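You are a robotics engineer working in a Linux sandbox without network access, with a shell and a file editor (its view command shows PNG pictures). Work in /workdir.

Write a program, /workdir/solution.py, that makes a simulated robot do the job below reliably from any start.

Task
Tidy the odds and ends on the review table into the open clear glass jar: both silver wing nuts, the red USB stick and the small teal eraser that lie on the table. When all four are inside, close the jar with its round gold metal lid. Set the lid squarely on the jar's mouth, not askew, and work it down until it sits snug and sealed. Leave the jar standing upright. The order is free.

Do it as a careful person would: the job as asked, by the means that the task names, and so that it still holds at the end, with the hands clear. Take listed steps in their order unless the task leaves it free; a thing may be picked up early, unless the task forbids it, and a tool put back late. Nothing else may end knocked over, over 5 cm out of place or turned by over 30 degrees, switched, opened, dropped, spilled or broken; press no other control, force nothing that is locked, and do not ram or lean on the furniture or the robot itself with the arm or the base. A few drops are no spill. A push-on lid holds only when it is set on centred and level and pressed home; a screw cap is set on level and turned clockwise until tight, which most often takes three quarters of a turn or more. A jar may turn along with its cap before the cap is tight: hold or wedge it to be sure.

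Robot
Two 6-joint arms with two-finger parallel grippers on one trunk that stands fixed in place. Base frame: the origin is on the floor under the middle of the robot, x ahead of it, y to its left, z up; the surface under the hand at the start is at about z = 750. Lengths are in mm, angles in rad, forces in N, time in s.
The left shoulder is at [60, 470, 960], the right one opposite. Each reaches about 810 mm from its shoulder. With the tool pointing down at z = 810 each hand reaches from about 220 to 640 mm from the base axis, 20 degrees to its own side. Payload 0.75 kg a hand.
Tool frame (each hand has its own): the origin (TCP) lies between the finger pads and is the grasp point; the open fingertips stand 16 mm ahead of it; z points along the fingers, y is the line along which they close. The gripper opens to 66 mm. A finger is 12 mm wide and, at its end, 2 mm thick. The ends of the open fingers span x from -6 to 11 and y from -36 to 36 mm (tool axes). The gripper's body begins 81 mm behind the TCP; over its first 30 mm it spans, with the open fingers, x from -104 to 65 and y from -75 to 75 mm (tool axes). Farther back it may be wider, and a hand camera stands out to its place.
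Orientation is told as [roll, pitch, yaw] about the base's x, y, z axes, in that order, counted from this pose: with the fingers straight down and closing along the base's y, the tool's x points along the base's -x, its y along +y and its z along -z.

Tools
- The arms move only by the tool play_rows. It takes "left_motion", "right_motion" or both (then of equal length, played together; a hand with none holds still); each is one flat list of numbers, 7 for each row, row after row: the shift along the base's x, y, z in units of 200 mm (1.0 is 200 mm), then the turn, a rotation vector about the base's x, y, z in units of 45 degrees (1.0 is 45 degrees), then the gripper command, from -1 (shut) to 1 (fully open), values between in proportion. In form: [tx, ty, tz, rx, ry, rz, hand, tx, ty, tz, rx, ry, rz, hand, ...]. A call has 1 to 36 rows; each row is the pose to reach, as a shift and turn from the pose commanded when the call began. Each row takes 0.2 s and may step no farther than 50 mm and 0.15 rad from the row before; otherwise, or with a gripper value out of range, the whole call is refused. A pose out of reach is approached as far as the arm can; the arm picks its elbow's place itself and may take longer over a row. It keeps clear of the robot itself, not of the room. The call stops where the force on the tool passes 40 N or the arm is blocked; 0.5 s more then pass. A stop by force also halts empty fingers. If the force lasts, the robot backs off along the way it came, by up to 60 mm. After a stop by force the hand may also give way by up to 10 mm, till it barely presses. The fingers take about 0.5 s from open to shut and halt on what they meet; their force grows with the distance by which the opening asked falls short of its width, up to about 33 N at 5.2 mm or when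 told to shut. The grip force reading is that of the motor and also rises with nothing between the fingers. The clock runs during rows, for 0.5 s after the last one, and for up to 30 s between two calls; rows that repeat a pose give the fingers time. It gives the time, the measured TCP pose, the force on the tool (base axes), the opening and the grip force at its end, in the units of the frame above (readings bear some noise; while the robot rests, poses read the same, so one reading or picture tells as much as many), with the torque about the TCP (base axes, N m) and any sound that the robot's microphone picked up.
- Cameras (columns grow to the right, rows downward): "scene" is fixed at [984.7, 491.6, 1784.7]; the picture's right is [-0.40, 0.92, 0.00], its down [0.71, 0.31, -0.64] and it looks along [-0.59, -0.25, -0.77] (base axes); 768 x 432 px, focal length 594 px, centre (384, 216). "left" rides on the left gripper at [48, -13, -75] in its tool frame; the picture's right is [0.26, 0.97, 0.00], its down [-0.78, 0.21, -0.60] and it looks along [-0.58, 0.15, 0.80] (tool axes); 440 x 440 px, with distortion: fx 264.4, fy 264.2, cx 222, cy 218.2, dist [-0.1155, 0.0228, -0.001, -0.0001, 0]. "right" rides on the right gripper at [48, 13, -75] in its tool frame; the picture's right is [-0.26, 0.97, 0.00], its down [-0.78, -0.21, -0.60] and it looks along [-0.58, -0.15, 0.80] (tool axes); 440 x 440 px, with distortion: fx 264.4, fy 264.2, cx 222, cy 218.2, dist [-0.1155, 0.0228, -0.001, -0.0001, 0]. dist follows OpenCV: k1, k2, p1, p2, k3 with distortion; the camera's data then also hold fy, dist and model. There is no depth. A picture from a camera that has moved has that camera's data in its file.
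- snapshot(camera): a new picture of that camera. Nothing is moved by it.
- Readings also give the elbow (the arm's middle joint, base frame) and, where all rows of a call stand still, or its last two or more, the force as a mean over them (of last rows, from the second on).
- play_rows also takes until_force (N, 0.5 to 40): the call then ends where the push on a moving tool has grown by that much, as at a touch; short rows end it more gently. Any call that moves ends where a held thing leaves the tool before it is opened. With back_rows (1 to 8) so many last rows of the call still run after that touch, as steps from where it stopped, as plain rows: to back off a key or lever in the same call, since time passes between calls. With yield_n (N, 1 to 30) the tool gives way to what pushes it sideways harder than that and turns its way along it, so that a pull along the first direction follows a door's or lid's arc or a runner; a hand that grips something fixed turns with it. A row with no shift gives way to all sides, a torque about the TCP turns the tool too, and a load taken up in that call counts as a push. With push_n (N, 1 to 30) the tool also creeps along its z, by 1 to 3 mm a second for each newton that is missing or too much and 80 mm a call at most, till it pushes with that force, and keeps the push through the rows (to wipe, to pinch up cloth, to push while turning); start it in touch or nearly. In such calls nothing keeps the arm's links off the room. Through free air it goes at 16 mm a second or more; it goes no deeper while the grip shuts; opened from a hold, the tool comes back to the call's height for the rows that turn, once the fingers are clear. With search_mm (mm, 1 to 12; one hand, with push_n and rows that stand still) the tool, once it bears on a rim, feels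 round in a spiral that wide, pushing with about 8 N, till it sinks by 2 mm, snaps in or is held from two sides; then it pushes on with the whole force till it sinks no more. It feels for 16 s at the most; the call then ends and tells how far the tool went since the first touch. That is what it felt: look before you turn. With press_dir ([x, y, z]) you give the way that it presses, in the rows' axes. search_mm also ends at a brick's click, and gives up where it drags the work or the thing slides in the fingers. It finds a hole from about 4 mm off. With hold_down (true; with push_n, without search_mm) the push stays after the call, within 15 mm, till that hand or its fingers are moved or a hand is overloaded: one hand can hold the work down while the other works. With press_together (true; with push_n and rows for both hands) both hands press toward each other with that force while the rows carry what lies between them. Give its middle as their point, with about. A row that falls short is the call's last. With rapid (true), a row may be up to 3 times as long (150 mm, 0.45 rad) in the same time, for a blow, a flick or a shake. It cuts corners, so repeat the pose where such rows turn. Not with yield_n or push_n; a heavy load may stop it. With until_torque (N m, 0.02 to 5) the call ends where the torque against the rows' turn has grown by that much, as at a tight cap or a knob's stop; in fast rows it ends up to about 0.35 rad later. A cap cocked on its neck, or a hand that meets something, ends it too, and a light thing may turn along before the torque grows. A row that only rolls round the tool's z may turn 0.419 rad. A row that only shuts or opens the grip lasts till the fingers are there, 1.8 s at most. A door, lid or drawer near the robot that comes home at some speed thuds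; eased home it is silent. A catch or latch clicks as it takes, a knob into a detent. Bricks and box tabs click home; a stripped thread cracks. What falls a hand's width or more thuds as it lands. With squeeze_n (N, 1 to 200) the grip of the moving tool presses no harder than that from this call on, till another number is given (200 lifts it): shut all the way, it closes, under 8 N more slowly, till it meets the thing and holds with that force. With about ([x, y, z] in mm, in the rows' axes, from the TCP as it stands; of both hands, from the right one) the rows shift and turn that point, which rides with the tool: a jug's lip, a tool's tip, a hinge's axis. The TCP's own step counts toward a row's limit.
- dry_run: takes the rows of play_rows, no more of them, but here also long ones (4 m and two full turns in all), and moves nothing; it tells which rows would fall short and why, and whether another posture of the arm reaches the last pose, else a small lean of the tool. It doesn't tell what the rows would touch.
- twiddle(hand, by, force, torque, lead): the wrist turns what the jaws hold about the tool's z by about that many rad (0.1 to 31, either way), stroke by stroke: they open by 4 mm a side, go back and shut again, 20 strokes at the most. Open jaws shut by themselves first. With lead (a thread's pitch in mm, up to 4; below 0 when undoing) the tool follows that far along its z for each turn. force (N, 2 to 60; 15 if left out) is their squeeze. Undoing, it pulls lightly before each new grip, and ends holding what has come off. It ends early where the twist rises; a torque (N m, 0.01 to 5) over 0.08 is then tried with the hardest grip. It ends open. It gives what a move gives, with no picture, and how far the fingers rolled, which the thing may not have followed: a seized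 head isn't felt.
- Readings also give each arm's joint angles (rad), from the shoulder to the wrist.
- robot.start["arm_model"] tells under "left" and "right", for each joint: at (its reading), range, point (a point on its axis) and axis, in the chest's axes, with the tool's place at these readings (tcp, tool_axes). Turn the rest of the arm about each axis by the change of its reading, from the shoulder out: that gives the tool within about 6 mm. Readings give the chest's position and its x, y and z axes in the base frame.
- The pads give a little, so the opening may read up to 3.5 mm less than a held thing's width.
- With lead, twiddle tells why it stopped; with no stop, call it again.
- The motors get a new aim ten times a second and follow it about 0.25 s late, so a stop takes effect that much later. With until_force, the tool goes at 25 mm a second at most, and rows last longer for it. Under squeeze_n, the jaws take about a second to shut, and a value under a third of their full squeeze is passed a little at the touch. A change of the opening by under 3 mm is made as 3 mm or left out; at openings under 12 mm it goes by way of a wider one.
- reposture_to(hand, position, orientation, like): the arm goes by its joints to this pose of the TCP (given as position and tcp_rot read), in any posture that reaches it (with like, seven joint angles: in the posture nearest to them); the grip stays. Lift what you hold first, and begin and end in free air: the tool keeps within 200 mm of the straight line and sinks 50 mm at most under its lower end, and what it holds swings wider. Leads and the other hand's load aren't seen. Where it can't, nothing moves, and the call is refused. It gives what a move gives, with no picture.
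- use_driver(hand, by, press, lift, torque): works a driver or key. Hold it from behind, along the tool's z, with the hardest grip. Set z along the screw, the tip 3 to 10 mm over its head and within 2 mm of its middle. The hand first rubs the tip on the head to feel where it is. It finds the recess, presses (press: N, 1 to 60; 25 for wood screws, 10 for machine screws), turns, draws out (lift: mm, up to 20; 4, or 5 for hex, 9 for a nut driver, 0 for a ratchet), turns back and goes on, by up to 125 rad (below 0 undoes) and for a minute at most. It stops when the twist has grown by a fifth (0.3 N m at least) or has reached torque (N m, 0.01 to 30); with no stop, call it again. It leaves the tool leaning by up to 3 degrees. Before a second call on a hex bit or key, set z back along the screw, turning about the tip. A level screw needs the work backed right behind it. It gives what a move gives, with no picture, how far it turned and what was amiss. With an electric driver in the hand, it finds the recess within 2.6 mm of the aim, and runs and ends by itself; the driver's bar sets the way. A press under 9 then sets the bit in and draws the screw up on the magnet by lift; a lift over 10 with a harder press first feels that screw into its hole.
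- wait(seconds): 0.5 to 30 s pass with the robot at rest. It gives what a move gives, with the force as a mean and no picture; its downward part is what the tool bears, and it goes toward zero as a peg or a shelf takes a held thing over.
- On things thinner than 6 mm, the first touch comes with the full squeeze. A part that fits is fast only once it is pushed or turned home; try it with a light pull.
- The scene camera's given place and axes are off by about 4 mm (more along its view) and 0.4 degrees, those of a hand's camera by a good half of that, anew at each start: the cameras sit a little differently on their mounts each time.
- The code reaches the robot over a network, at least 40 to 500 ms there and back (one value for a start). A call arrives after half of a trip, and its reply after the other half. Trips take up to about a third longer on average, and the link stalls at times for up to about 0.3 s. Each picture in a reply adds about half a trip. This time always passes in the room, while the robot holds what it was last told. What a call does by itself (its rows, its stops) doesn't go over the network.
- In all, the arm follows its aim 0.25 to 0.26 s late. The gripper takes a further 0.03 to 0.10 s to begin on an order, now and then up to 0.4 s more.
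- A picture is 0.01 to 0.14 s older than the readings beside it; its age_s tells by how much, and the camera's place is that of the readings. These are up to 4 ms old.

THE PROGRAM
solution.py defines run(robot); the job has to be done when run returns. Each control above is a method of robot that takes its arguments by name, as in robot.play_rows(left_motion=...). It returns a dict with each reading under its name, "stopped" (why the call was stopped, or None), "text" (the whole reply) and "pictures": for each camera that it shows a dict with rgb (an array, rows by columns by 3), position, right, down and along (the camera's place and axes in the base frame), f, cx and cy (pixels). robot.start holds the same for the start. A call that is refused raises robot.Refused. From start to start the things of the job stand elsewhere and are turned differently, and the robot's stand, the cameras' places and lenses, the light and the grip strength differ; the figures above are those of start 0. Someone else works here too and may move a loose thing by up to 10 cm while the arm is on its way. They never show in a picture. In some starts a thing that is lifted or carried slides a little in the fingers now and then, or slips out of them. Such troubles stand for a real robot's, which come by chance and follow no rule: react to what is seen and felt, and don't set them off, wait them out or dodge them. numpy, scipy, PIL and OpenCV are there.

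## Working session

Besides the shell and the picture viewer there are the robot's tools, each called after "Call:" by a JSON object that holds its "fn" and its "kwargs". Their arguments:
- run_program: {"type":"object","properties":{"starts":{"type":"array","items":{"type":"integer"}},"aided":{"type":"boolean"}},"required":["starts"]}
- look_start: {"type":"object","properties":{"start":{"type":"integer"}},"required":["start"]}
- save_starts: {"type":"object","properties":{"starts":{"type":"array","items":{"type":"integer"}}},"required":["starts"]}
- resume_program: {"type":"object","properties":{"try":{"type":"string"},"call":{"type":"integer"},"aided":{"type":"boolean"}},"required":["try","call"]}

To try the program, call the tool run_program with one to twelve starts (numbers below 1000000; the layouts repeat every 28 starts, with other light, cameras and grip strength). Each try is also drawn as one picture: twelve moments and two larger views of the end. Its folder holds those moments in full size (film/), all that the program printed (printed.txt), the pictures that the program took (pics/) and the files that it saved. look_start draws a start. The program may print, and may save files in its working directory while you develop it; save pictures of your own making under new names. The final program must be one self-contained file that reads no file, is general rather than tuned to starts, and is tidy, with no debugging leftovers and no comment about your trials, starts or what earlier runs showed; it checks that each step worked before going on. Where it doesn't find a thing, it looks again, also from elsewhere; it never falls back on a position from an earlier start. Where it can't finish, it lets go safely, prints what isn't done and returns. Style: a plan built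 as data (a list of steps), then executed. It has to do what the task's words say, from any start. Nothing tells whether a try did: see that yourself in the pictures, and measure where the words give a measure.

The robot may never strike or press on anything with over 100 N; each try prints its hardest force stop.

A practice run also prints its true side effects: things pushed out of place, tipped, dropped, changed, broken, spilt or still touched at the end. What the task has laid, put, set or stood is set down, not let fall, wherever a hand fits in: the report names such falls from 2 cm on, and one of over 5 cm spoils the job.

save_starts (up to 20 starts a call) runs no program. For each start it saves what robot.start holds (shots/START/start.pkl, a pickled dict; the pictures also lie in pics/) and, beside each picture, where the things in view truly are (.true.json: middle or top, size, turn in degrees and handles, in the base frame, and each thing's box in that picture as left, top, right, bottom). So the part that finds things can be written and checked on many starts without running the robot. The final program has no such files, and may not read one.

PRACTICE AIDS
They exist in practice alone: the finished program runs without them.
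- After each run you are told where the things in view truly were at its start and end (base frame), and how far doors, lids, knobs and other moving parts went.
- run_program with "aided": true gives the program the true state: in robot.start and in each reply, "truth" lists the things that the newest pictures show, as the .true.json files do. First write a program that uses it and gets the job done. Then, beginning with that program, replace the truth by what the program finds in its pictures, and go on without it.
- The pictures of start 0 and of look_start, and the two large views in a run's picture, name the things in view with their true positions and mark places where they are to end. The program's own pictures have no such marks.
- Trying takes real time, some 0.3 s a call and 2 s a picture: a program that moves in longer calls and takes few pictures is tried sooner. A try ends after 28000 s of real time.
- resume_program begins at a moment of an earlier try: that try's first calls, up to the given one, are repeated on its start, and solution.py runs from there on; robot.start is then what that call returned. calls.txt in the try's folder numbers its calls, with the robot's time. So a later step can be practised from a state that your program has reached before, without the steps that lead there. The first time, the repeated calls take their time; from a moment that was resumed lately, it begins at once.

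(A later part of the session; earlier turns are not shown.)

```bash
cd /workdir; cat src/25_things.py
```

```text
# ---------------------------------------------------------------- small things

def block(length, width, height):
    """Points (x, y, z, weight) of a coloured block."""
    points = box((-length / 2, length / 2), (-width / 2, width / 2), (0, height), spacing=0.8)
    return np.c_[points, np.ones(len(points))]


def wing_nut(upright):
    """Points (x, y, z, weight) of a wing nut. What faces up looks grey; the sides mirror the table."""
    a, r, y = (g.ravel() for g in np.meshgrid(np.linspace(0, 2 * np.pi, 80), np.linspace(0, 1, 12), (-1.2, 0, 1.2)))
    wing = np.c_[9.5 * r * np.cos(a), y, 4.5 * r * np.sin(a)] @ rot_y(-0.7).T + [11.5, 0, 12]
    ridge = (r > 0.85) & (np.sin(a + 0.3) > 0)
    boss = rings([(6, z) for z in np.arange(0, 10, 0.7)] + [(radius, 10) for radius in np.arange(0, 6.1, 0.7)])
    points = np.r_[wing, wing * [-1, 1, 1], boss]
    if upright:
        return np.c_[points, np.where(np.r_[ridge, ridge, boss[:, 2] == 10], 1, 0.45)]
    return np.c_[(points - [0, 0, 7]) @ rot_x(np.pi / 2).T + [0, 0, 5], np.ones(len(points))]


@dataclass(frozen=True)
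class Kind:
    """A sort of small thing: how it looks and how it may be gripped.

    `shapes` are what stands out in the map named `colour`, for each way that the thing can rest.
    It may be there from a strength of `faintest` on, and shows plainly from `plain` on.
    `tail` is the length of its uncoloured end. `twists` and `shifts` are allowed errors of a grasp.
    """
    name: str
    size: tuple
    colour: str
    faintest: float
    plain: float
    shapes: tuple = field(compare=False)
    tail: float
    twists: tuple
    shifts: tuple

    @property
    def opening(self):
        return self.size[1] + 20


ERASER = Kind("eraser", (62, 22, 12), "teal", 0.03, 0.2, (block(38, 22, 12), block(38, 12, 22)), 24,
              (0, 0.3, -0.3), (0, 10, -10, 19, -19))
USB_STICK = Kind("USB stick", (58, 18, 9), "red", 0.12, 0.28, (block(44, 17, 9),), 14,
                 (0, 0.3, -0.3), (-3, -13, 5))
WING_NUT = Kind("wing nut", (38, 14, 19), "metal", 0.12, 0.15, (wing_nut(True), wing_nut(False)), 0,
                (0, 0.3, -0.3, 0.6, -0.6), (0,))


@dataclass
class Thing:
    """A small thing on the table, and how well a picture shows it. Its yaw points to its uncoloured end."""
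    kind: Kind
    place: np.ndarray
    yaw: float
    score: float
    strength: float
    crowding: float = 0.0
    whole: bool = False
    distinct: bool = False

    @property
    def promise(self):
        return self.score + min(self.strength, 0.25) - 0.3 * min(self.crowding, 0.7)

    @property
    def plain(self):
        return self.score > 0.6 and self.strength > self.kind.plain

    def agrees(self, other):
        return apart(self.place, other.place) < 5 and abs(np.sin(self.yaw - other.yaw)) < 0.3

    def turned_like(self, other):
        """The thing with its ends as in an earlier sighting, where it is now partly hidden."""
        if self.whole or np.cos(self.yaw - other.yaw) > 0:
            return self
        return replace(self, place=self.place - self.kind.tail * heading(self.yaw), yaw=self.yaw + np.pi)

    def corners(self):
        length, width, height = self.kind.size
        return self.place + box((-length / 2, length / 2), (-width / 2, width / 2), (0, height)) @ rot_z(self.yaw).T


def table_edge(view):
    """How far ahead the table's near edge runs: where the picture turns to the wood's red most sharply."""
    x, y = np.meshgrid(np.arange(140.0, 440), np.arange(-300.0, 400, 10), indexing="ij")
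    pixels = view.pixel(np.stack([x, y, np.full_like(x, TABLE)], -1)).astype(np.float32)
    red = np.median(cv2.remap(view.colour[..., 1], pixels[..., 0], pixels[..., 1], cv2.INTER_LINEAR), axis=1)
    return x[4 + np.argmax(red[8:] - red[:-8]), 0]


class TopView:
    """A picture laid out on the table, one cell to the millimetre, with maps of what isn't wood."""
    HALF, PLAY = 36, 14
    LETTERING = cv2.getStructuringElement(cv2.MORPH_ELLIPSE, (9, 9))

    def __init__(self, view, low, high, edge):
        margin = self.HALF + self.PLAY
        self.eye, self.low = view.place, np.array(low[:2], float) - margin
        x, y = np.meshgrid(*(np.arange(a, b + margin) for a, b in zip(self.low, high)), indexing="ij")
        points = np.stack([np.maximum(x, edge + 7), y, np.full_like(x, TABLE)], -1)
        pixels = view.pixel(points).astype(np.float32)
        self.free = view.shows(pixels) & (unit(points - self.eye) @ view.axes[2] > 0.55) & (x > edge + 6)
        rgb = cv2.remap(view.rgb, pixels[..., 0], pixels[..., 1], cv2.INTER_CUBIC, borderMode=cv2.BORDER_REPLICATE)
        tone, near, ground = (self.tones(cv2.medianBlur(rgb, k)) for k in (1, 25, 75))
        metal = np.hypot(0.6 * (tone - near)[..., 0], (tone - near)[..., 1])
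        maps = {"teal": -tone[..., 1] - np.abs(tone[..., 2] + 0.02) / 2,
                "red": np.minimum((tone - ground) @ np.float32([0, 1, -2]), tone[..., 1] - 0.15 - np.abs(tone[..., 2])),
                "metal": metal, "pale": metal + (ground - tone)[..., 1]}
        for name in ("teal", "red"):
            maps[name] = cv2.morphologyEx(maps[name], cv2.MORPH_CLOSE, self.LETTERING)
        self.maps = {name: np.maximum(image, 0) * self.free for name, image in maps.items()}
        slopes = np.concatenate([cv2.Sobel(tone, -1, *order) / 8 for order in ((1, 0), (0, 1))], -1)
        self.edges = norm(slopes * np.tile([0.6, 1, 1], 2))
        self.light = tone[..., 0].copy()
        self.rgb = rgb  # DEV

    @staticmethod
    def tones(rgb):
        """Lightness, red against green, and green against blue."""
        r, g, b = np.log(cv2.GaussianBlur(rgb.astype(np.float32), (0, 0), 0.9) + 15).transpose(2, 0, 1)
        return np.stack([(r + g + b) / 3, r - g, g - b], -1)

    def cells(self, points):
        scale = (self.eye[2] - TABLE) / (self.eye[2] - points[..., 2:])
        return self.eye[:2] + (points - self.eye)[..., :2] * scale - self.low

    def sample(self, image, points):
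        i = np.clip(np.round(self.cells(points)), 0, np.array(self.free.shape) - 1).astype(int)
        return image[i[:, 0], i[:, 1]]

    def match(self, image, peak, shape, yaw):
        """How well a shape at this yaw fits the map near a peak, and where."""
        z = shape[:, 2].max() / 2
        shrink = (self.eye[2] - TABLE - z) / (self.eye[2] - TABLE)
        guess = at_height(self.eye[:2] + (peak + self.low - self.eye[:2]) * shrink, TABLE)
        cells = np.round(self.cells(guess + shape[:, :3] @ rot_z(yaw).T) - peak).astype(int)
        pattern = np.zeros((2 * self.HALF + 1,) * 2, np.float32)
        order = np.argsort(shape[:, 3])
        pattern[tuple(np.clip(cells[order] + self.HALF, 0, 2 * self.HALF).T)] = shape[order, 3]
        pattern = cv2.GaussianBlur(cv2.morphologyEx(pattern, cv2.MORPH_CLOSE, np.ones((3, 3))), (0, 0), 1.3)
        reach = self.HALF + self.PLAY
        window = image[peak[0] - reach:peak[0] + reach + 1, peak[1] - reach:peak[1] + reach + 1]
        scores = cv2.matchTemplate(window, pattern, cv2.TM_CCOEFF_NORMED)
        shift = np.array(np.unravel_index(scores.argmax(), scores.shape)) - self.PLAY
        return float(scores.max()), guess + at_height(shift * shrink, 0), yaw, shape

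    def crowding(self, points):
        """How sharp the edges just outside a shape are, compared with its own."""
        inside = np.zeros(self.free.shape, np.uint8)
        cv2.fillConvexPoly(inside, cv2.convexHull(self.cells(points)[:, ::-1].astype(np.int32)), 1)
        distance = cv2.distanceTransform(1 - inside, cv2.DIST_L2, 3)
        around = (distance > 6) & (distance < 12)
        if self.free[around].mean() < 0.7:
            return 0.5
        return np.percentile(self.edges[around & self.free], 97) / np.percentile(self.edges[distance < 2], 90)

    def bore(self, place):
        """How well the picture shows a light ring around a dark hole on top of a nut at this place."""
        x, y = self.cells(place + 10 * UP).astype(int)
        radius = np.hypot(*np.mgrid[-6:7, -6:7])
        pattern = cv2.GaussianBlur(np.float32((radius > 3.3) & (radius < 6.3)) + np.float32(radius > 6.3) / 2, (0, 0), 1)
        return cv2.matchTemplate(self.light[x - 10:x + 12, y - 10:y + 12], pattern, cv2.TM_CCOEFF_NORMED).max()

    def things(self, kind):
        """The things of this kind in the picture, likeliest first."""
        image, margin, found = self.maps[kind.colour], self.HALF + self.PLAY, []
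        peaks = np.pad(cv2.GaussianBlur(image, (0, 0), 5)[margin:-margin, margin:-margin], margin)
        for _ in range(40):
            peak = np.array(np.unravel_index(peaks.argmax(), peaks.shape))
            strength = peaks.max()
            if strength < kind.faintest:
                break
            cv2.circle(peaks, peak[::-1].tolist(), 28, 0, -1)
            around = np.round(peak + rings([(38, 0), (44, 0)])[:, :2]).astype(int)
            if image[tuple(around.T)].mean() > 0.22 * strength:
                continue
            _, _, yaw, shape = max((self.match(image, peak, shape, yaw) for shape in kind.shapes
                                    for yaw in np.radians(np.arange(0, 360, 24))), key=lambda m: m[0])
            score, place, yaw, _ = max((self.match(image, peak, shape, yaw + d)
                                        for d in np.radians(np.arange(-12, 13, 3))), key=lambda m: m[0])
            if kind.tail:
                tail = block(kind.tail - 8, 8, 1)[:, :3] + [kind.size[0] / 2 + 1, 0, 0.7 * kind.size[2]]
                pale = np.where(self.free, np.minimum(self.maps["pale"], 0.4), 0.15)
                ends = [self.sample(pale, place + tail @ rot_z(a).T).mean() for a in (yaw, yaw + np.pi)]
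                yaw += np.pi * np.argmax(ends)
                place = place + kind.tail / 2 * heading(yaw)
            thing = Thing(kind, place, yaw, score, strength)
            thing.whole = self.sample(self.free, thing.corners()).all()
            thing.crowding = self.crowding(thing.corners() if kind.tail else place + shape[:, :3] @ rot_z(yaw).T)
            if kind.tail:
                thing.distinct = thing.crowding < 0.8
            else:
                thing.distinct = thing.crowding < 0.3 or self.bore(place) > 0.56
            found.append(thing)
        found.sort(key=lambda thing: -thing.promise)
        return [a for k, a in enumerate(found) if all(apart(a.place, b.place) > 20 for b in found[:k])]
```

```bash
cd /workdir; cat src/30_calibration.py src/40_arm.py src/50_planning.py
```

```text
# ---------------------------------------------------------------- calibration

class Calibration:
    """The errors of the arms and cameras, fitted to sightings of things that stand still.

    An arm has six joint offsets, a shift and a turn of its foot, and a turn of its camera.
    The scene camera has a shift and a turn. A landmark is an upright thing at a known height.
    """
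    ARM_SPREAD = np.r_[np.radians([0.8, 0.6, 0.7, 3, 2, 2]), 6, 6, 4, np.radians([0.15] * 3 + [0.15] * 3)]
    SPREAD = {"left": ARM_SPREAD, "right": ARM_SPREAD, "scene": np.r_[4, 4, 5, np.radians([0.3] * 3)]}

    def __init__(self):
        self.error = {name: np.zeros_like(spread) for name, spread in self.SPREAD.items()}
        self.mount_shifts = {side: [] for side in SIDE}
        self.landmarks, self.sightings = [], []

    def true_pose(self, side, q):
        e = self.error[side]
        p, axes = forward(side, q + e[:6])
        foot = turn(e[9:12])
        return SHOULDER[side] + foot @ (p - SHOULDER[side]) + e[6:9], foot @ axes

    def joints_for(self, side, p, axes, like=None):
        """The joint readings at which the tool truly has this pose; None if it is out of reach."""
        e = self.error[side]
        back = turn(-e[9:12])
        q = inverse(side, SHOULDER[side] + back @ (p - e[6:9] - SHOULDER[side]), back @ axes, like)
        if q is None or (q - e[:6] < JOINT_LIMITS[:, 0]).any() or (q - e[:6] > JOINT_LIMITS[:, 1]).any():
            return None
        return q - e[:6]

    def mount_shift(self, side):
        return np.median(self.mount_shifts[side], axis=0) if self.mount_shifts[side] else np.zeros(3)

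    def camera_pose(self, name, joints, given):
        e, (place, axes) = self.error[name], given
        if name == "scene":
            return place + e[:3], axes @ turn(-e[3:])
        (p0, axes0), (p1, axes1) = forward(name, joints), self.true_pose(name, joints)
        return (p1 + axes1 @ ((place - p0) @ axes0 + self.mount_shift(name)),
                axes @ axes0 @ turn(-e[12:]) @ axes1.T)

    def correct(self, view):
        view.place, view.axes = self.camera_pose(view.name, view.joints, view.given)

    def measure_mount(self, side, picture):
        """Find from the open fingers in a picture where the camera really sits on the hand."""
        if len(self.mount_shifts[side]) == 4:
            return
        view = View(picture, side)
        view.place, view.axes = CAMERA_MOUNT[side]
        seen = FINGERS.locate(view, np.zeros(3), radius=24, depth=0.08, wobble=0.001)
        if seen and seen.share > 0.8:
            self.mount_shifts[side].append(-seen.origin)

    def landmark(self, place):
        self.landmarks.append(np.array(place, float))
        return len(self.landmarks) - 1

    def add(self, seen, landmark):
        ray = seen.origin - seen.assumed[0]
        distance = norm(ray)
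        covariance = seen.covariance + np.diag([0.4 + 0.001 * distance] * 3 + [0.008] * 2) ** 2
        covariance[:3, :3] += np.outer(ray, ray) * (3e-5 * distance) ** 2
        self.sightings.append((seen, landmark, np.linalg.inv(np.linalg.cholesky(covariance))))

    def misfits(self):
        rows = []
        for seen, landmark, weight in self.sightings:
            place, axes = self.camera_pose(seen.camera, seen.joints, seen.given)
            change = seen.assumed[1].T @ axes
            origin = seen.assumed[0] + change @ (self.landmarks[landmark] - place)
            lean = change[:, 2] - seen.axes[:, 2]
            rows.append(weight @ np.r_[origin - seen.origin, -lean[1], lean[0]])
        return np.array(rows)

    def is_sound(self):
        """Whether each arm has enough sightings that the fit explains."""
        good = [seen.camera for (seen, _, _), misfit in zip(self.sightings, norm(self.misfits())) if misfit < 4]
        return all(good.count(side) >= 6 for side in SIDE)

    def solve(self):
        """Fit all errors and landmarks; sightings that disagree with the rest count for little."""
        def unpack(x):
            for name, spread in self.SPREAD.items():
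                self.error[name], x = x[:len(spread)] * spread, x[len(spread):]
            self.landmarks = [at_height(xy, old[2]) for xy, old in zip(x.reshape(-1, 2), self.landmarks)]

        def residuals(x):
            unpack(x)
            return np.r_[self.misfits().ravel(), x[:len(errors)], (x[len(errors):] - places) / 50]

        errors = np.concatenate([self.error[name] / spread for name, spread in self.SPREAD.items()])
        places = np.ravel([p[:2] for p in self.landmarks])
        x = np.r_[errors, places]
        for scales in ((20, 10, 5, 4), (4, 3, 3)):
            r = residuals(x)
            jacobian = np.array([residuals(x + 1e-3 * e) - r for e in np.eye(len(x))]).T / 1e-3
            n = 5 * len(self.sightings)
            for scale in scales:
                weight = np.ones(len(r))
                weight[:n] = np.repeat(1 / np.hypot(1, norm(r[:n].reshape(-1, 5)) / scale), 5)
                x = x - np.linalg.lstsq(jacobian * weight[:, None], r * weight, rcond=None)[0]
                r = residuals(x)


# ---------------------------------------------------------------- motion

def strain(q, bend=1):
    """A cost for awkward postures, with the wrist bent down (1) or up (-1).

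    Near full stretch, friction alone reads like a collision.
    """
    if q is None or not (0.55 < q[2] < 2.6 and bend * q[4] > 0.15 and abs(q[3]) < 1.9 and abs(q[5]) < 2.7):
        return np.inf
    return 3 * max(0, 0.75 - q[2]) + 2 * max(0, 0.4 - abs(q[4])) + 0.1 * abs(q[3]) + 0.08 * abs(q[5])


@dataclass
class Load:
    """What a hand holds: its points in tool axes, and the hand's pose where it was taken."""
    name: str
    points: np.ndarray
    taken_at: tuple


class Arm:
    """One arm, moved in calibrated coordinates, with each command led by the joints' slack."""
    COMPLIANCE = np.radians([0.35, 0.39, 0.28, 1.2, 0.7, 2.3]) / 1000

    def __init__(self, job, side):
        self.job, self.side = job, side
        self.opening = OPEN
        self.lead, self.friction = np.zeros(6), np.ones(6)
        self.held = None

    @property
    def joints(self):
        return read_joints(self.job.reading, self.side)

    @property
    def width(self):
        return self.job.reading[self.side + "_width"]

    @property
    def force(self):
        return np.array(self.job.reading[self.side + "_force"])

    def slack(self, q):
        """How far friction makes each joint trail its command; the shoulder's grows with its load."""
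        return self.friction * np.radians([0.12, 0.6 + 0.66 * np.cos(q[1]), 0.34, 0.05, 0.15, 0.08])

    def pose(self, q=None):
        return self.job.calibration.true_pose(self.side, self.joints if q is None else q)

    def solve(self, p, axes, like=None):
        return self.job.calibration.joints_for(self.side, p, axes, like)

    def load_outline(self, q=None):
        p, axes = self.pose(q)
        return p + self.held.points @ axes.T if self.held else np.zeros((0, 3))

    def outline(self, q=None):
        """Points of the hand and of what it holds."""
        p, axes = self.pose(q)
        return np.r_[p + hand_points(max(self.width, self.opening)) @ axes.T, self.load_outline(q)]

    def send(self, commands, openings, **options):
        """Play as many joint commands as fit into one call; returns their number and the reason of a stop."""
        first = last = forward(self.side, self.joints + self.lead)
        rows, done = [], 0
        for q, opening in zip(commands, openings):
            goal = forward(self.side, q)
            shift, twist = goal[0] - last[0], turn_vector(goal[1] @ last[1].T)
            parts = int(max(norm(shift) / 48, norm(twist) / 0.14)) + 1
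            if len(rows) + parts > 36:
                break
            for t in np.arange(1, parts + 1) / parts:
                rows.append(np.r_[(last[0] + t * shift - first[0]) / 200,
                                  turn_vector(turn(t * twist) @ last[1] @ first[1].T) / (np.pi / 4),
                                  np.clip(2 * opening / OPEN - 1, -1, 1)])
            last, self.opening, done = goal, float(opening), done + 1
        if not done:
            raise Failure(f"the {self.side} arm is far from its way")
        reply = self.job.call("play_rows", **{self.side + "_motion": np.ravel(rows).tolist()}, **options)
        self.lead = np.zeros(6) if reply["stopped"] else commands[done - 1] - self.joints
        if self.held and self.width < 4:
            name, self.held = self.held.name, None
            raise Slipped(f"the {name} has slipped out of the fingers")
        return done, reply["stopped"]

    def play(self, path, openings=None, **options):
        """Follow joint waypoints, one row each; tells why the arm was stopped, if it was."""
        path = np.array(path)
        openings = np.broadcast_to(self.opening if openings is None else openings, len(path))
        while len(path):
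            start, leads = self.joints, [self.lead]
            for before, q in zip([start, *path], path):
                leads.append(np.clip(leads[-1] + 25 * (q - before), -self.slack(q), self.slack(q)))
            done, stopped = self.send(path + leads[1:], openings, **options)
            if stopped:
                return stopped
            lead, slack, moved = leads[done], self.slack(self.joints), self.joints - start
            if np.abs(moved).max() < 0.35:
                self.learn_friction(lead - leads[0], slack, path[done - 1] - self.joints)
            dragged = (np.abs(lead) > 0.9 * slack) & (np.sign(lead) * moved > 0.007)
            slack = self.slack(self.joints)
            self.lead = np.clip(np.where(dragged, np.sign(lead), self.lead), -slack, slack)
            path, openings = path[done:], openings[done:]
        return None

    def learn_friction(self, swing, slack, shortfall):
        """A joint that falls short after a reversal has more friction than assumed, one that overshoots less."""
        change = np.clip(0.25 * np.sign(swing) * shortfall / slack, -0.08, 0.08)
        self.friction = np.clip(self.friction * (1 + change * (np.abs(swing) > 1.5 * slack)), 0.6, 1.4)

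    def straight(self, p, axes, step, start=None):
        """Joint waypoints along a straight line."""
        q = self.joints if start is None else start
        p0, axes0 = self.pose(q)
        twist = turn_vector(axes @ axes0.T)
        count = int(max(norm(p - p0) / step, norm(twist) / min(0.1, step / 150))) + 1
        path = []
        for t in np.arange(1, count + 1) / count:
            q = self.solve(p0 + t * (p - p0), turn(t * twist) @ axes0, like=q)
            if q is None:
                raise Failure(f"the {self.side} arm can't reach {np.round(p)}")
            path.append(q)
        return path

    def line(self, p, axes=None, step=15):
        path = self.straight(p, self.pose()[1] if axes is None else axes, step)
        return self.play(path + path[-1:])

    def reach(self, p, axes, step=15, tolerance=1.5):
        """Move straight to a pose in free air and correct until the fingertips are there."""
        for _ in range(6):
            self.line(p, axes, step)
            here, axes_here = self.pose()
            if norm(here - p) < tolerance and norm(turn_vector(axes_here @ axes.T)) < 0.012 * tolerance:
                return
        if norm(here - p) > 3 + tolerance:
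            raise Failure(f"the {self.side} hand doesn't get to {np.round(p)}")

    def sink(self, p, axes, step=6):
        """Go down to a pose that may touch something; tells how far above it the hand stays."""
        for _ in range(3):
            stopped = self.line(p, axes, step)
            left = self.pose()[0][2] - p[2]
            if stopped or not 1 < left < 6:
                break
        return left

    def sweep(self, a, b):
        """Joint waypoints from one posture to another, with an easy start and end."""
        poses = [forward(self.side, a + t * (b - a)) for t in np.linspace(0, 1, 9)]
        rows = sum(max(norm(u[0] - v[0]) / 32, norm(turn_vector(u[1] @ v[1].T)) / 0.11)
                   for u, v in zip(poses, poses[1:]))
        t = np.linspace(0, 1, int(np.ceil(rows)) + 2)[1:]
        return list(a + (0.5 * t + 0.25 * (1 - np.cos(np.pi * t)))[:, None] * (b - a))

    def raised(self, q, level):
        """The posture with the hand lifted until its lowest point is at this level."""
        p, axes = self.pose(q)
        rise = level - self.outline(q)[:, 2].min()
        if rise > 0:
            for back in range(0, 100, 4):
                lifted = self.solve(p + rise * UP - back * heading(q[0]), axes, like=q)
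                if lifted is not None and lifted[2] > min(q[2] - 0.02, 0.75):
                    return lifted
        return q

    def travel(self, goal):
        """Go to a posture in free air, up and over the jar and the lid where they are in the way."""
        for _ in range(4):
            start = self.joints
            flips, far = start[4] * goal[4] < 0, apart(self.pose(start)[0], self.pose(goal)[0]) > 60
            for level in [TABLE, RIM + 25, RIM + 55, RIM + 95][3 if flips else 1 if far else 0:]:
                up, over = self.raised(start, level), self.raised(goal, level)
                across = self.sweep(up, over)
                if all(self.job.room(self.outline(q)) > 18 for q in across):
                    break
            rise = [] if up is start else self.sweep(start, up)
            fall = [] if over is goal else self.sweep(over, goal)
            if flips:
                stopped = (rise and self.play(rise)) or self.reposture(over) or self.play(fall + [goal])
            else:
                stopped = self.play(rise + across + fall + [goal])
            if not stopped:
                return
        raise Failure(f"the {self.side} hand is stopped on its way")

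    def reposture(self, q):
        p, axes = forward(self.side, q)
        s = -SIDE[self.side]
        self.lead = np.zeros(6)
        return self.job.call("reposture_to", hand=self.side, position=p.tolist(),
                             orientation=Rotation.from_matrix(axes @ TOOL_DOWN).as_euler("xyz").tolist(),
                             like=[s * q[0], q[1] + 1.3744, 0.0, q[2] + 0.196, s * q[3], q[4], s * q[5]])["stopped"]

    def grip(self, opening, rows=3):
        self.send([self.joints + self.lead] * rows, [opening] * rows)

    def push(self, change):
        """Change the force with which the hand bears on something, through the joints' softness."""
        q = self.joints
        torques = np.array([(self.pose(q + 1e-4 * e)[0] - self.pose(q)[0]) @ change for e in np.eye(6)]) / 1e-4
        commands = q + self.lead + np.outer([0.34, 0.67, 1, 1], self.COMPLIANCE * torques)
        return self.send(commands, [self.opening] * 4)[1]


# ---------------------------------------------------------------- planning

HOVER, JAR_REACH = 55.0, 730.0
LID_LEAN, LID_TILT = np.radians(82), np.radians(13)
LID_BITE, LID_STANDOFF, LID_LIFT = 27.0, 43.0, 60.0


def tip_down(spot, axes, opening):
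    """The TCP's place with the fingers around a spot and their lowest point just over the table."""
    p = spot - axes @ (TIP - [0, 0, 3])
    lowest = (p + hand_points(opening) @ axes.T)[:, 2].min()
    return p + axes[:, 2] * (lowest - TABLE - 0.5) / -axes[2, 2]


def plan_grasp(arm, thing, posts):
    """The easiest grasp across a thing that keeps clear of the posts: (cost, spot, axes), or None."""
    kind, options = thing.kind, []
    for flip, twist, pitch, bank, shift in itertools.product(
            (0, np.pi), kind.twists, np.radians([-15, 0, 10, 20, 30, 38]),
            np.radians([0, 7, -7, 14, -14, 21, -21, 28, -28]), kind.shifts):
        cost = 0.6 * abs(pitch) + 2 * abs(bank) + 6 * bank ** 2 + 1.2 * abs(twist) + 0.02 * abs(shift)
        options.append((cost, flip + twist, pitch, bank, shift))
    hand, best = hand_points(kind.opening), None
    for cost, yaw, pitch, bank, shift in sorted(options):
        if best and cost >= best[0]:
            break
        axes = rot_z(thing.yaw + yaw) @ rot_x(bank) @ attitude(0, pitch)
        spot = thing.place + shift * heading(thing.yaw) + 0.4 * kind.size[2] * UP
        p = spot - axes @ TIP
        cost += max(strain(arm.solve(p - d * axes[:, 2], axes)) for d in (0, HOVER))
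        if cost < (best[0] if best else np.inf):
            points = tip_down(spot, axes, kind.opening) + hand @ axes.T
            gap = min(clearance(points - d * axes[:, 2], posts) for d in (0, HOVER / 2, HOVER))
            cost += max(0, 14 - gap) / 8
            if gap > 3 and points[-len(BODY_POINTS):, 2].min() > TABLE + 28 and (not best or cost < best[0]):
                best = (cost, spot, axes)
    return best


def plan_release(arm, jar, load, opening, floor):
    """The pose that takes a load deepest into the jar, down to `floor`: (cost, place, axes), or None.

    The fingers stay side by side, so that the load can't come to lie on one of them.
    """
    points, options = np.r_[finger_points(opening, 1), finger_points(opening, -1), load], []
    for lean, roll in itertools.product(np.radians(np.arange(-10, 61, 5)), np.radians(np.arange(-90, 91, 30))):
        axes = attitude(bearing(arm.side, jar), lean, roll)
        if abs(axes[2, 1]) > 0.5:
            continue
        turned, bottom = points @ axes.T, (load @ axes.T)[:, 2].min()
        for z in np.arange(floor, RIM - 4, 3.0) - bottom:
            inside = np.r_[turned[turned[:, 2] + z < RIM + 5], load @ axes.T]
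            centre, radius = cv2.minEnclosingCircle(inside[:, :2].astype(np.float32))
            if radius < JAR_BORE - 4:
                p = at_height(jar[:2] - centre, z)
                cost = max(strain(arm.solve(at_height(p, h), axes)) for h in (z, RIM + 12 - bottom))
                if cost < np.inf and arm.job.room(p + BODY_POINTS @ axes.T) > 8:
                    options.append((cost + (z + (load.mean(0) @ axes.T)[2] - RIM) / 25 + 0.2 * abs(lean), p, axes))
                break
    return min(options, key=lambda option: option[0], default=None)


def facing(arm, target, distance, least_lean=0.0, roll=0.0):
    """The most upright easy posture that points the fingers at a target from a distance, or None."""
    options = []
    for lean in np.arange(least_lean, 1.3, 0.07):
        axes = attitude(bearing(arm.side, target), lean, roll)
        q = arm.solve(target - distance * axes[:, 2], axes)
        if strain(q) < np.inf and arm.job.room(arm.outline(q)) > 12:
            options.append((strain(q) + 0.5 * lean, q))
    return min(options, key=lambda option: option[0])[1] if options else None


def lid_hold(way, slant=np.pi / 2 - LID_LEAN):
    """The lid's origin and upward axis in tool axes, pinched at its edge with the tool's y up (1) or down (-1).

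    The fingers point down by `slant` against the lid's faces.
    """
    axes = attitude(0, np.pi / 2 - slant, way * np.pi / 2)
    return TIP + np.array([LID_BITE, 0, -LID_HEIGHT / 2]) @ axes, UP @ axes


def plan_sideways(arm, origin, tilt, hold, posts):
    """The easiest pose that has the held lid at `origin` with its far side down by `tilt`.

    Gives (cost, place, axes, the level direction of the fingers), or None.
    """
    (own_origin, own_up), hand, options = hold, hand_points(OPEN), []
    for swing in np.radians(np.arange(-70, 71, 7)):
        azimuth = bearing(arm.side, origin) + swing
        axes = attitude(azimuth, LID_LEAN - tilt, np.sign(own_up[1]) * np.pi / 2)
        axes = turn(np.cross(axes @ own_up, rot_z(azimuth) @ rot_y(tilt) @ UP)) @ axes
        p, ahead = origin - axes @ own_origin, heading(azimuth)
        places = [p - back * ahead + rise * UP for back in (0, LID_STANDOFF) for rise in (0, LID_LIFT)]
        cost = max(strain(arm.solve(place, axes), bend=-1) for place in places)
        gap = min(clearance(place + hand @ axes.T, posts) for place in places)
        if cost < np.inf and gap > 6:
            options.append((cost + 0.6 * abs(swing) + max(0, 25 - gap) / 15, p, axes, ahead))
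    return min(options, key=lambda option: option[0], default=None)


def viewpoints(arm, targets, count):
    """Postures, as different as can be, from which the hand's camera sees the targets past the fingers."""
    (mount, lens), rng, found = CAMERA_MOUNT[arm.side], np.random.default_rng(0), []
    for _ in range(4000):
        target = targets[rng.integers(len(targets))]
        axes = attitude(*rng.uniform([-0.8, -0.1, -1.9], [0.8, 1.1, 1.9]) + [bearing(arm.side, target), 0, 0])
        eye = unit(rng.uniform([-0.45, -0.55, 1], [0.45, 0.1, 1])) * rng.uniform(170, 280)
        p = target - axes @ (mount + eye @ lens)
        q = arm.solve(p, axes)
        if q is None or p[2] < RIM + 80 or p[0] < 230 or not 0.75 < q[2] < 2.4 or q[4] < 0.3 or abs(q[3]) > 1.3:
            continue
        spots = np.array([((t + d - p) @ axes - mount) @ lens.T for t in targets for d in (-20 * UP, 20 * UP)])
        x, y = np.abs(spots[:, 0] / spots[:, 2]), spots[:, 1] / spots[:, 2]
        clear = (spots[:, 2] > 0) & (y > -0.68) & (((x < 0.6) & (y < -0.42)) | ((x < 0.15) & (y < 0.3)))
        shown = clear.reshape(-1, 2).all(1).sum()
        if shown and (p + BODY_POINTS @ axes.T)[:, 2].min() > RIM + 70:
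            found.append((q, shown))
    if len(found) < count:
        raise Failure(f"the {arm.side} camera can't get a view of the jar or the lid")
    postures, shown = (np.array(a) for a in zip(*found))
    scale, chosen = np.array([3, 2, 2, 1.5, 1.5, 0.7]), []
    distance = norm((postures - postures.mean(0)) * scale)
    for _ in range(count):
        chosen.append(postures[np.argmax(distance * (0.6 + 0.4 * shown))])
        distance = np.min([norm((postures - q) * scale) for q in chosen], axis=0)
    return sorted(chosen, key=lambda q: q[5] + q[3] * np.cos(q[4]))
```

```bash
cd /workdir; cat src/70_job.py
```

```text
# ---------------------------------------------------------------- the job

class Job:
    """The robot, what is known about the table, and the actions that the plan is made of."""

    def __init__(self, robot):
        self.robot, self.reading, self.sounds = robot, robot.start, ""
        self.calibration = Calibration()
        self.arms = {side: Arm(self, side) for side in SIDE}
        self.jar = self.timer = self.edge = None
        self.rolls = itertools.cycle((0, 0.5, -0.5))
        self.slipped_at_jar = []

    def call(self, control, **arguments):
        try:
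            reply = getattr(self.robot, control)(**arguments)
        except self.robot.Refused as refusal:
            raise Failure(f"{control} is refused: {refusal}") from refusal
        self.sounds += str(reply.get("heard") or "")
        if "time" in reply:
            self.reading = reply
        return reply

    # Getting about

    @property
    def posts(self):
        return [post for post in (self.jar, self.timer) if post]

    @property
    def mouth(self):
        return at_height(self.jar.place, RIM)

    @property
    def holder(self):
        return next((arm for arm in self.arms.values() if arm.held), None)

    def room(self, points):
        return min(clearance(points, self.posts), points[:, 2].min() - TABLE - 15)

    def park(self, arm):
        place = SHOULDER[arm.side] + [220, 0, 40]
        if norm(arm.pose()[0] - place) > 40:
            arm.travel(arm.solve(place, attitude(0, 0)))

    def clear_hands(self):
        for arm in self.arms.values():
            self.park(arm)

    def bring(self, arm, posture):
        """Move one arm over the table, with the other one out of its way."""
        if posture is None:
            raise Failure(f"the {arm.side} arm has no posture for its next place")
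        self.park(next(other for other in self.arms.values() if other is not arm))
        arm.travel(posture)

    def reaches_jar(self, arm):
        return apart(SHOULDER[arm.side], self.mouth) < JAR_REACH

    def arms_for(self, place):
        """Both arms, the one with the shorter reach to this place and to the jar first."""
        return sorted(self.arms.values(), key=lambda arm: max(apart(SHOULDER[arm.side], place),
                                                              apart(SHOULDER[arm.side], self.mouth) - 60))

    # Looking

    def look(self, name):
        picture, arm = self.call("snapshot", camera=name)["pictures"][name], self.arms.get(name)
        if arm and arm.width > OPEN - 0.5:
            self.calibration.measure_mount(name, picture)
        view = View(picture, name, arm and arm.joints)
        self.calibration.correct(view)
        if arm:
            p, axes = arm.pose()
            for side in (1, -1):
                view.hide(p + finger_points(arm.width, side) @ axes.T, 6)
        return view

    def overviews(self):
        """Pictures of the whole table: the scene camera's, and for as long as needed the hands'."""
        self.clear_hands()
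        yield self.look("scene")
        for reach, arm in itertools.product((150, 0, 300), self.arms.values()):
            self.bring(arm, facing(arm, np.array([420, SIDE[arm.side] * reach, TABLE]), 290, least_lean=0.3))
            yield self.look(arm.side)

    def search(self, outline, z, views=None):
        """Sight the jar or the lid anywhere on the table."""
        for view in views or self.overviews():
            for seen in outline.search(view, z):
                at_timer = outline is JAR and apart(seen.origin, self.timer.place) < JAR_RADIUS + TIMER_RADIUS
                if seen.score * seen.share > outline.least_score and not at_timer:
                    return seen
        if not views:
            raise Failure(f"the {outline.name} isn't to be seen")
        return None

    def follow_jar(self, view):
        """Keep track of the jar in a picture of the scene camera; tells whether it has been moved."""
        unmoved = JAR.match(view, self.jar.place)
        seen = self.search(JAR, TABLE, [view]) if unmoved < 0.45 else None
        moved = seen is not None and seen.score > 1.4 * unmoved and apart(seen.on_level(TABLE), self.jar.place) > 10
        if moved:
            self.jar.place = seen.on_level(TABLE)
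            note('jar moved', self.jar.place, seen.score, seen.share, unmoved)
        return moved

    def top_view(self, view, low, high):
        """A picture laid out on the table within these bounds, without the jar's contents and the timer."""
        view.hide(self.jar.place + rings([(JAR_RADIUS, 0), (JAR_RADIUS, 45)]), 1)
        view.hide(self.timer.place + rings([(TIMER_RADIUS, 0), (TIMER_RADIUS, TIMER_TOP - TABLE)]), 2)
        view.hide(at_height(self.timer.place, TIMER_TOP) + rings([(LID_RADIUS, 0), (LID_RADIUS, LID_HEIGHT)]), 2)
        return TopView(view, np.maximum(low[:2], WORK_AREA[0]), np.minimum(high[:2], WORK_AREA[1]), self.edge)

    def things_near(self, arm, kinds, place):
        """What a hand's camera plainly shows of these kinds around a place, nearest first."""
        top = self.top_view(self.look(arm.side), place - 140, place + 140)
        things = [thing for kind in kinds for thing in top.things(kind) if thing.plain]
        note('near', kinds[0].name, place[:2], [(t.place[:2], round(np.degrees(t.yaw)), round(t.score, 2), round(float(t.strength), 2), round(float(t.crowding), 2), int(t.whole), int(t.distinct)) for t in things])
        return sorted(things, key=lambda thing: apart(thing.place, place))

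    def look_closely(self, kinds, place):
        """The thing nearest to a place that is surely of one of these kinds, seen from a new angle; or None."""
        roll = next(self.rolls)
        for arm in self.arms_for(place):
            posture = facing(arm, place, 135, roll=roll)
            if posture is not None:
                arm.opening = OPEN
                self.bring(arm, posture)
                return next((thing for thing in self.things_near(arm, kinds, place) if thing.distinct), None)
        return None

    def likely_places(self, kind):
        """Where the scene camera suggests such a thing, and then every part of the table."""
        tried = []
        for _ in range(5):
            self.clear_hands()
            view = self.look("scene")
            self.follow_jar(view)
            things = [thing for thing in self.top_view(view, *WORK_AREA).things(kind)
                      if all(apart(thing.place, place) > 25 for place in tried)]
            note('scene', kind.name, [(t.place[:2], round(t.score, 2), round(float(t.promise), 2)) for t in things[:3]])
            if not things:
                break
            tried.append(things[0].place)
            yield tried[-1]
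        for y, ahead in itertools.product(range(-450, 451, 150), (60, 170, 280)):
            yield np.array([self.edge + ahead, y, TABLE])

    def find(self, kinds, places):
        """A thing of these kinds that a hand's camera has seen whole and from close by, or None."""
        for place in places:
            for _ in range(3):
                thing = self.look_closely(kinds, place)
                if thing is None:
                    break
                if apart(thing.place, place) < (50 if thing.whole else 10):
                    return thing
                place = thing.place
        return None

    def check_jar(self, arm):
        """Bring a hand over the jar and look until the jar is seen standing still."""
        for _ in range(5):
            self.bring(arm, facing(arm, self.mouth, 100))
            view = self.look(arm.side)
            view.hide(arm.load_outline(), 6)
            seen = JAR.locate(view, self.jar.place, radius=24)
            if not seen or seen.share < 0.7:
                seen = self.search(JAR, TABLE)
            before, self.jar.place = self.jar.place, seen.on_level(TABLE)
            note('jar', self.jar.place - before, seen.camera, round(seen.share, 2), round(seen.in_sight, 2))
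            if apart(before, self.jar.place) < 3:
                return
        raise Failure("the jar doesn't stay in one place")

    # Calibrating

    def calibrate(self):
        """Find the jar and the lid, and fit the robot's errors to pictures of them from many postures."""
        self.calibration = calibration = Calibration()
        lid = self.search(LID, TIMER_TOP)
        self.timer = Post(at_height(lid.on_level(TIMER_TOP), TABLE), LID_RADIUS, TIMER_TOP + LID_HEIGHT)
        jar = self.search(JAR, TABLE)
        self.jar = Post(jar.on_level(TABLE), JAR_RADIUS, RIM)
        marks = {JAR: calibration.landmark(self.jar.place), LID: calibration.landmark(lid.on_level(TIMER_TOP))}
        calibration.add(jar, marks[JAR])
        calibration.add(lid, marks[LID])
        for arm in self.arms["right"], self.arms["left"]:
            arm.opening = OPEN
            targets = [calibration.landmarks[mark] + outline.middle for outline, mark in marks.items()]
            for count, posture in enumerate(viewpoints(arm, targets, 6), 1):
                self.bring(arm, posture)
                view = self.look(arm.side)
                for outline, mark in marks.items():
                    seen = outline.locate(view, calibration.landmarks[mark], radius=36, depth=0.1)
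                    if seen and seen.in_sight > 0.6:
                        calibration.add(seen, mark)
                if count in (2, 6):
                    calibration.solve()
        self.jar.place, self.timer.place = (at_height(calibration.landmarks[marks[o]], TABLE) for o in (JAR, LID))
        note('misfit', norm(calibration.misfits()), self.jar.place, self.timer.place)
        keep('cal', (calibration.error, calibration.mount_shifts, calibration.landmarks))
        self.clear_hands()
        view = self.look("scene")
        self.edge = table_edge(view)
        if self.follow_jar(view) or not calibration.is_sound():
            raise Failure("the pictures of the jar and the lid don't agree")

    # Small things

    def stow(self, kind):
        """Find a thing of this kind on the table and put it into the jar."""
        if not self.holder:
            thing = self.find([kind], self.likely_places(kind))
            if thing is None and kind.name in self.slipped_at_jar:
                self.slipped_at_jar.remove(kind.name)
                return
            if thing is None:
                raise Failure(f"no {kind.name} is to be seen")
            self.pick(thing)
        self.deliver(self.holder)

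    def stow_strays(self):
        """Look all around the jar for things that have missed it, and put those in."""
        if self.holder:
            self.deliver(self.holder)
        for direction in (-1.1, np.pi, 1.1):
            glimpse = self.find([ERASER, USB_STICK, WING_NUT], [self.jar.place + 85 * heading(direction)])
            thing = glimpse and self.find([glimpse.kind], [glimpse.place])
            if thing and thing.agrees(glimpse):
                self.pick(thing)
                self.deliver(self.holder)
                raise Failure(f"the {thing.kind.name} had missed the jar, so it looks once more")

    def deliver(self, arm):
        """Put what a hand holds into the jar."""
        name = arm.held.name
        if not self.reaches_jar(arm):
            self.lay_between(arm)
            raise Failure(f"the {name} has to change hands")
        try:
            self.check_jar(arm)
            self.release(arm)
        except Slipped:
            if apart(arm.pose()[0], self.mouth) < 2 * JAR_RADIUS:
                self.slipped_at_jar.append(name)
            raise

    def hover(self, thing, arms):
        """Bring the hand that grasps a thing best over it; gives the arm, the spot and the axes of the grasp."""
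        grasps = [(grasp[0] + 0.4 * rank - 9 * self.reaches_jar(arm), arm, *grasp[1:])
                  for rank, arm in enumerate(arms) if (grasp := plan_grasp(arm, thing, self.posts))]
        if not grasps:
            raise Failure(f"no hand can get at the {thing.kind.name}")
        _, arm, spot, axes = min(grasps, key=lambda grasp: grasp[0])
        arm.opening = thing.kind.opening
        self.bring(arm, arm.solve(tip_down(spot, axes, arm.opening) - HOVER * axes[:, 2], axes))
        return arm, spot, axes

    def pick(self, thing):
        """Look at a thing from just above until it is seen lying still, then take it."""
        kind = thing.kind
        for _ in range(6):
            arm, _, _ = self.hover(thing, self.arms_for(thing.place))
            jar_moved = self.follow_jar(self.look("scene"))
            near = [other.turned_like(thing) for other in self.things_near(arm, [kind], thing.place)
                    if other.distinct or apart(other.place, thing.place) < 15]
            before, thing = thing, near[0] if near else self.look_closely([kind], thing.place)
            if thing is None:
                raise Failure(f"the {kind.name} is no longer where it was")
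            if thing.agrees(before) and not jar_moved:
                break
        else:
            raise Failure(f"the {kind.name} doesn't stay in one place")
        keep('thing', (thing.place, thing.yaw))
        arm, spot, axes = self.hover(thing, [arm])
        p, lowest = (tip_down(spot, axes, opening) for opening in (kind.opening, kind.size[1] + 6))
        arm.reach(p - 24 * axes[:, 2], axes)
        landed = arm.sink(p, axes) < 4
        if landed and p[2] - lowest[2] > 1.5:
            arm.grip(kind.size[1] + 6)
            arm.sink(lowest, axes)
        if landed:
            arm.grip(0, 4)
        note('grip', arm.side, landed, arm.pose()[0] - lowest, arm.width, 'bank', np.degrees(np.arcsin(axes[2, 1])))
        if landed and 4 < arm.width < kind.size[1] + 7:
            p, axes = arm.pose()
            points = (thing.corners() - p) @ axes
            arm.held = Load(kind.name, points - [0, points[:, 1].mean(), 0], (p, axes))
        else:
            arm.grip(kind.opening)
        arm.line(p - HOVER * axes[:, 2], axes, step=10)
        if not arm.held:
            raise Failure(f"the fingers have missed the {kind.name}")

    def release(self, arm):
        """Lower what a hand holds into the jar as far as the fingers fit, and let go."""
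        name, load = arm.held.name, arm.held.points
        plan = plan_release(arm, self.jar.place, load, arm.width + 7, JAR_FLOOR + 25)
        if plan is None:
            self.lay_between(arm)
            raise Failure(f"the {name} can't be brought into the jar as it is held")
        _, p, axes = plan
        above = at_height(p, RIM + 12 - (load @ axes.T)[:, 2].min())
        self.bring(arm, arm.solve(above + 10 * UP, axes))
        arm.reach(above, axes, tolerance=2)
        left = arm.sink(p, axes, step=8)
        note('release', arm.pose()[0] - p, arm.width, arm.load_outline().mean(0) - self.mouth)
        if left < 6 or arm.load_outline()[:, 2].max() < RIM:
            arm.held = None
            arm.grip(arm.width + 7)
        arm.line(above + 10 * UP, axes, step=12)
        if arm.held:
            self.put_back()
            raise Failure(f"the {name} catches on the jar's rim")

    def lay_between(self, arm):
        """Lay what a hand holds on a bare spot of the table that both arms reach."""
        self.clear_hands()
        top = self.top_view(self.look("scene"), *WORK_AREA)
        patch = rings([(radius, 0) for radius in range(0, 46, 3)])
        (p, axes), options = arm.held.taken_at, []
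        for ahead, aside in itertools.product(range(60, 181, 30), range(-120, 151, 30)):
            spot = np.array([self.edge + ahead, SIDE[arm.side] * aside, TABLE])
            pose = at_height(spot, p[2]), rot_z(bearing(arm.side, spot) - bearing(arm.side, p)) @ axes
            cost = (4 * top.sample(top.maps["pale"], spot + patch).max() - clearance(spot[None], self.posts) / 30
                    + strain(arm.solve(*pose)) + max(apart(spot, shoulder) for shoulder in SHOULDER.values()) / 30)
            options.append((cost, pose))
        arm.held.taken_at = min(options, key=lambda option: option[0])[1]
        note('between', arm.held.taken_at[0], sorted(round(float(o[0]),2) for o in options)[:5])
        self.put_back()

    # The lid

    def see_lid(self, view, guesses):
        """Sight the lid from a hand, starting from guesses of its origin and upward axis; None if it isn't there."""
        outline = HELD_LID if self.holder else LID
        found = [outline.locate(view, origin, turn(np.cross(UP, up)), radius=24, depth=0.08, wobble=0.15)
                 for origin, up in guesses]
        seen = max(filter(None, found), key=lambda seen: seen.share + seen.score, default=None)
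        if seen: note('lid', view.name, seen.origin - guesses[0][0], np.degrees(turn_vector(seen.axes)), round(seen.share, 2), round(float(seen.score), 2), round(seen.in_sight, 2))
        return seen

    def plan_lid(self):
        """The arm and the way of holding that best suit both taking the lid and setting it on."""
        lid, options = at_height(self.timer.place, TIMER_TOP), []
        for arm, way in itertools.product(self.arms.values(), (1, -1)):
            take = plan_sideways(arm, lid, 0, lid_hold(way), [self.jar])
            put = plan_sideways(arm, self.mouth, LID_TILT, lid_hold(way, 0.04), [Post(lid, TIMER_RADIUS, TIMER_TOP)])
            if take and put:
                options.append((take[0] + put[0] + 0.3 * (way == SIDE[arm.side]), arm, *take[1:]))
        if not options:
            raise Failure("no hand can carry the lid to the jar")
        return min(options, key=lambda option: option[0])[1:]

    def take_lid(self):
        """Pinch the lid by its top and its underside, where it juts out over the timer, and lift it."""
        for _ in range(5):
            arm, p, axes, ahead = self.plan_lid()
            arm.opening, lid = OPEN, at_height(self.timer.place, TIMER_TOP)
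            self.bring(arm, arm.solve(p - LID_STANDOFF * ahead, axes))
            seen = self.see_lid(self.look(arm.side), [(lid, UP)]) or self.search(LID, TIMER_TOP)
            self.timer.place = at_height(seen.origin, TABLE)
            if norm(seen.origin - lid) < 4:
                break
        else:
            raise Failure("the lid doesn't stay in one place")
        p, arm.opening = p + seen.origin - lid + 4 * UP, LID_HEIGHT + 20
        arm.reach(p - 24 * ahead, axes)
        arm.line(p, axes, step=5)
        note('lid in', arm.pose()[0] - p, arm.width, arm.friction * 100)
        arm.grip(0, 5)
        note('lid grip', arm.pose()[0] - p, arm.width)
        if abs(arm.width - LID_HEIGHT) > 4:
            arm.grip(LID_HEIGHT + 20)
            arm.line(p - LID_STANDOFF * ahead, axes, step=5)
            raise Failure("the fingers have missed the lid")
        p, axes = arm.pose()
        origin, up = lid_hold(np.sign(axes[2, 1]), 0.04)
        arm.held = Load("lid", origin + LID_POINTS @ np.array([[1, 0, 0], np.cross(up, [1, 0, 0]), up]), (p, axes))
        self.timer.radius, self.timer.top = TIMER_RADIUS, TIMER_TOP
        arm.line(p + LID_LIFT * UP, axes, step=8)

    def measure_hold(self, arm, view):
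        """The held lid's origin and upward axis in tool axes, as the hand's camera shows them."""
        p, axes = arm.pose()
        holds = [lid_hold(np.sign(axes[2, 1]), slant) for slant in (0.04, 0.14, 0.25)]
        seen = self.see_lid(view, [(p + axes @ (origin + [0, 0, 2]), axes @ up) for origin, up in holds])
        if seen is None:
            raise Failure("the lid isn't to be seen in the hand")
        return (seen.origin - p) @ axes, seen.axes[:, 2] @ axes

    def jar_is_below(self, arm, view):
        """Whether the hand that holds the lid, or else the scene camera, sees the jar where it was."""
        view.hide(arm.load_outline(), 6)
        seen = JAR.locate(view, self.jar.place, radius=24)
        note('below', seen and (seen.on_level(TABLE) - self.jar.place, round(seen.share, 2)))
        if seen and seen.share > 0.8:
            return apart(seen.on_level(TABLE), self.jar.place) < 8
        return JAR.match(self.look("scene"), self.jar.place) > 0.3

    def set_lid(self):
        """Dip the far side of the lid's plug into the mouth, and draw the fingers from under the near side."""
        if not self.holder:
            self.check_jar(self.arms_for(self.mouth)[0])
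            self.take_lid()
        arm, hold = self.holder, None
        for _ in range(5):
            view = self.look(arm.side)
            before, hold = hold, self.measure_hold(arm, view)
            note('hold', hold[0], hold[1] * 100)
            plan = plan_sideways(arm, self.mouth + 2.5 * UP, LID_TILT, hold, [self.timer])
            if plan is None:
                raise Failure("the lid can't be brought onto the jar")
            _, p, axes, ahead = plan
            if before and norm(before[0] - hold[0]) < 2:
                break
            self.bring(arm, arm.solve(p + 40 * UP, axes))
            arm.reach(p + 20 * UP, axes)
        if not self.jar_is_below(arm, view):
            self.put_back()
            raise Failure("the jar has been moved")
        arm.reach(p + 12 * UP, axes, tolerance=1.2)
        arm.line(p, axes, step=3)
        note('lid down', arm.pose()[0] - p, arm.width)
        arm.held, self.jar.top, self.sounds = None, RIM + LID_HEIGHT, ""
        p = at_height(p, max(p[2], arm.pose()[0][2])) + 3.5 * axes[:, 1] * np.sign(axes[2, 1])
        path = arm.straight(p, axes, 1.0)
        arm.play(path + path[-1:] * 2, arm.width + 8)
        arm.line(p - 28 * ahead, axes, step=3)
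        arm.line(p - LID_STANDOFF * ahead + LID_LIFT * UP, axes)

    def lid_on_jar(self, arm):
        """Look at the lid on the jar; gives its sighting and whether it lies squarely in the mouth."""
        arm.opening = OPEN
        self.bring(arm, facing(arm, self.mouth + 10 * UP, 100, least_lean=0.45))
        view, sides = self.look(arm.side), [heading(a) for a in np.arange(6) * np.pi / 3]
        seen = (self.see_lid(view, [(self.mouth - 7 * UP, UP + 0.13 * side) for side in [0] + sides[::2]])
                or self.see_lid(view, [(self.mouth - 12 * side, UP + 0.45 * side) for side in sides]))
        if seen is None:
            self.clear_hands()
            self.follow_jar(self.look("scene"))
            raise Failure("the lid isn't on the jar")
        square = seen.tilt() < 0.06 and seen.origin[2] < RIM - 5
        if square:
            self.jar.place = at_height(seen.on_level(RIM - 8.5), TABLE)
        else:
            view.hide(seen.origin + LID_POINTS @ seen.axes.T, 3)
            jar = JAR.locate(view, self.jar.place, radius=36)
            note('jar under', jar and (jar.on_level(TABLE) - self.jar.place, round(jar.share, 2), round(jar.in_sight, 2)))
            self.jar.place = jar.on_level(TABLE) if jar else self.jar.place
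        return seen, square

    def point_at(self, arm, spot):
        """Bring the shut fingers over a spot; gives the pose that has their tips on it."""
        posture = facing(arm, spot, 55, least_lean=0.1)
        arm.opening = 0
        self.bring(arm, posture)
        axes = arm.pose(posture)[1]
        return spot - axes @ TIP, axes

    def square_lid(self):
        """Where the lid's plug rides on the rim, work it toward the middle until it drops in."""
        arm = self.arms_for(self.mouth)[0]
        for _ in range(4):
            seen, square = self.lid_on_jar(arm)
            if square:
                return
            self.wipe_lid(arm, seen)
        raise Failure("the lid stays askew")

    def wipe_lid(self, arm, lid):
        """Press the lid's high side down to the rim, and draw it toward the middle ever more firmly."""
        side = unit(at_height(lid.origin - self.mouth - 20 * lid.axes[:, 2], 0))
        p, axes = self.point_at(arm, lid.origin + lid.axes @ (36 * side + LID_HEIGHT * UP))
        arm.reach(p + 10 * UP, axes)
        arm.line(p, axes, step=2)
        middle = self.mouth + LID_HEIGHT * UP - axes @ TIP
        for out, over in np.linspace((38, 1), (24.5, -3.5), 4):
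            arm.line(middle + out * side + over * UP, axes, step=1.2)
            note('draw', side[:2], (arm.pose()[0] - middle) @ side, (arm.pose()[0] - middle)[2], self.sounds)
        arm.line(arm.pose()[0] + 35 * UP, axes, step=8)

    def press_lid(self):
        """Press straight down on the lid's middle with the shut fingers, harder and harder until it snaps."""
        arm = self.arms_for(self.mouth)[0]
        p, axes = self.point_at(arm, self.mouth + (LID_HEIGHT - PLUG_HEIGHT) * UP)
        arm.reach(p + 14 * UP, axes)
        arm.line(p + 3 * UP, axes, step=3)
        free = arm.force
        note('free', free, arm.pose()[0] - p)
        for force in (3, 3, 3, 3, 15):
            if "snap" in self.sounds or apart(arm.pose()[0], p) > 7 or arm.push(-force * UP):
                break
            note('push', force, arm.force - free, arm.pose()[0] - p, self.sounds)
        arm.lead = np.zeros(6)
        arm.line(p + 40 * UP, axes)
        if "snap" not in self.sounds:
            raise Failure("the lid doesn't snap in")
        if not self.lid_on_jar(arm)[1]:
            raise Failure("the lid is askew")

    def put_back(self):
        """Set what a hand still holds down where it was taken."""
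        arm = self.holder
        if arm:
            p, axes = arm.held.taken_at
            self.bring(arm, arm.solve(p + 40 * UP, axes))
            arm.reach(p + 15 * UP, axes)
            arm.sink(p, axes)
            arm.held = None
            arm.grip(arm.width + 12)
            arm.line(p - LID_STANDOFF * axes[:, 2], axes, step=5)
```

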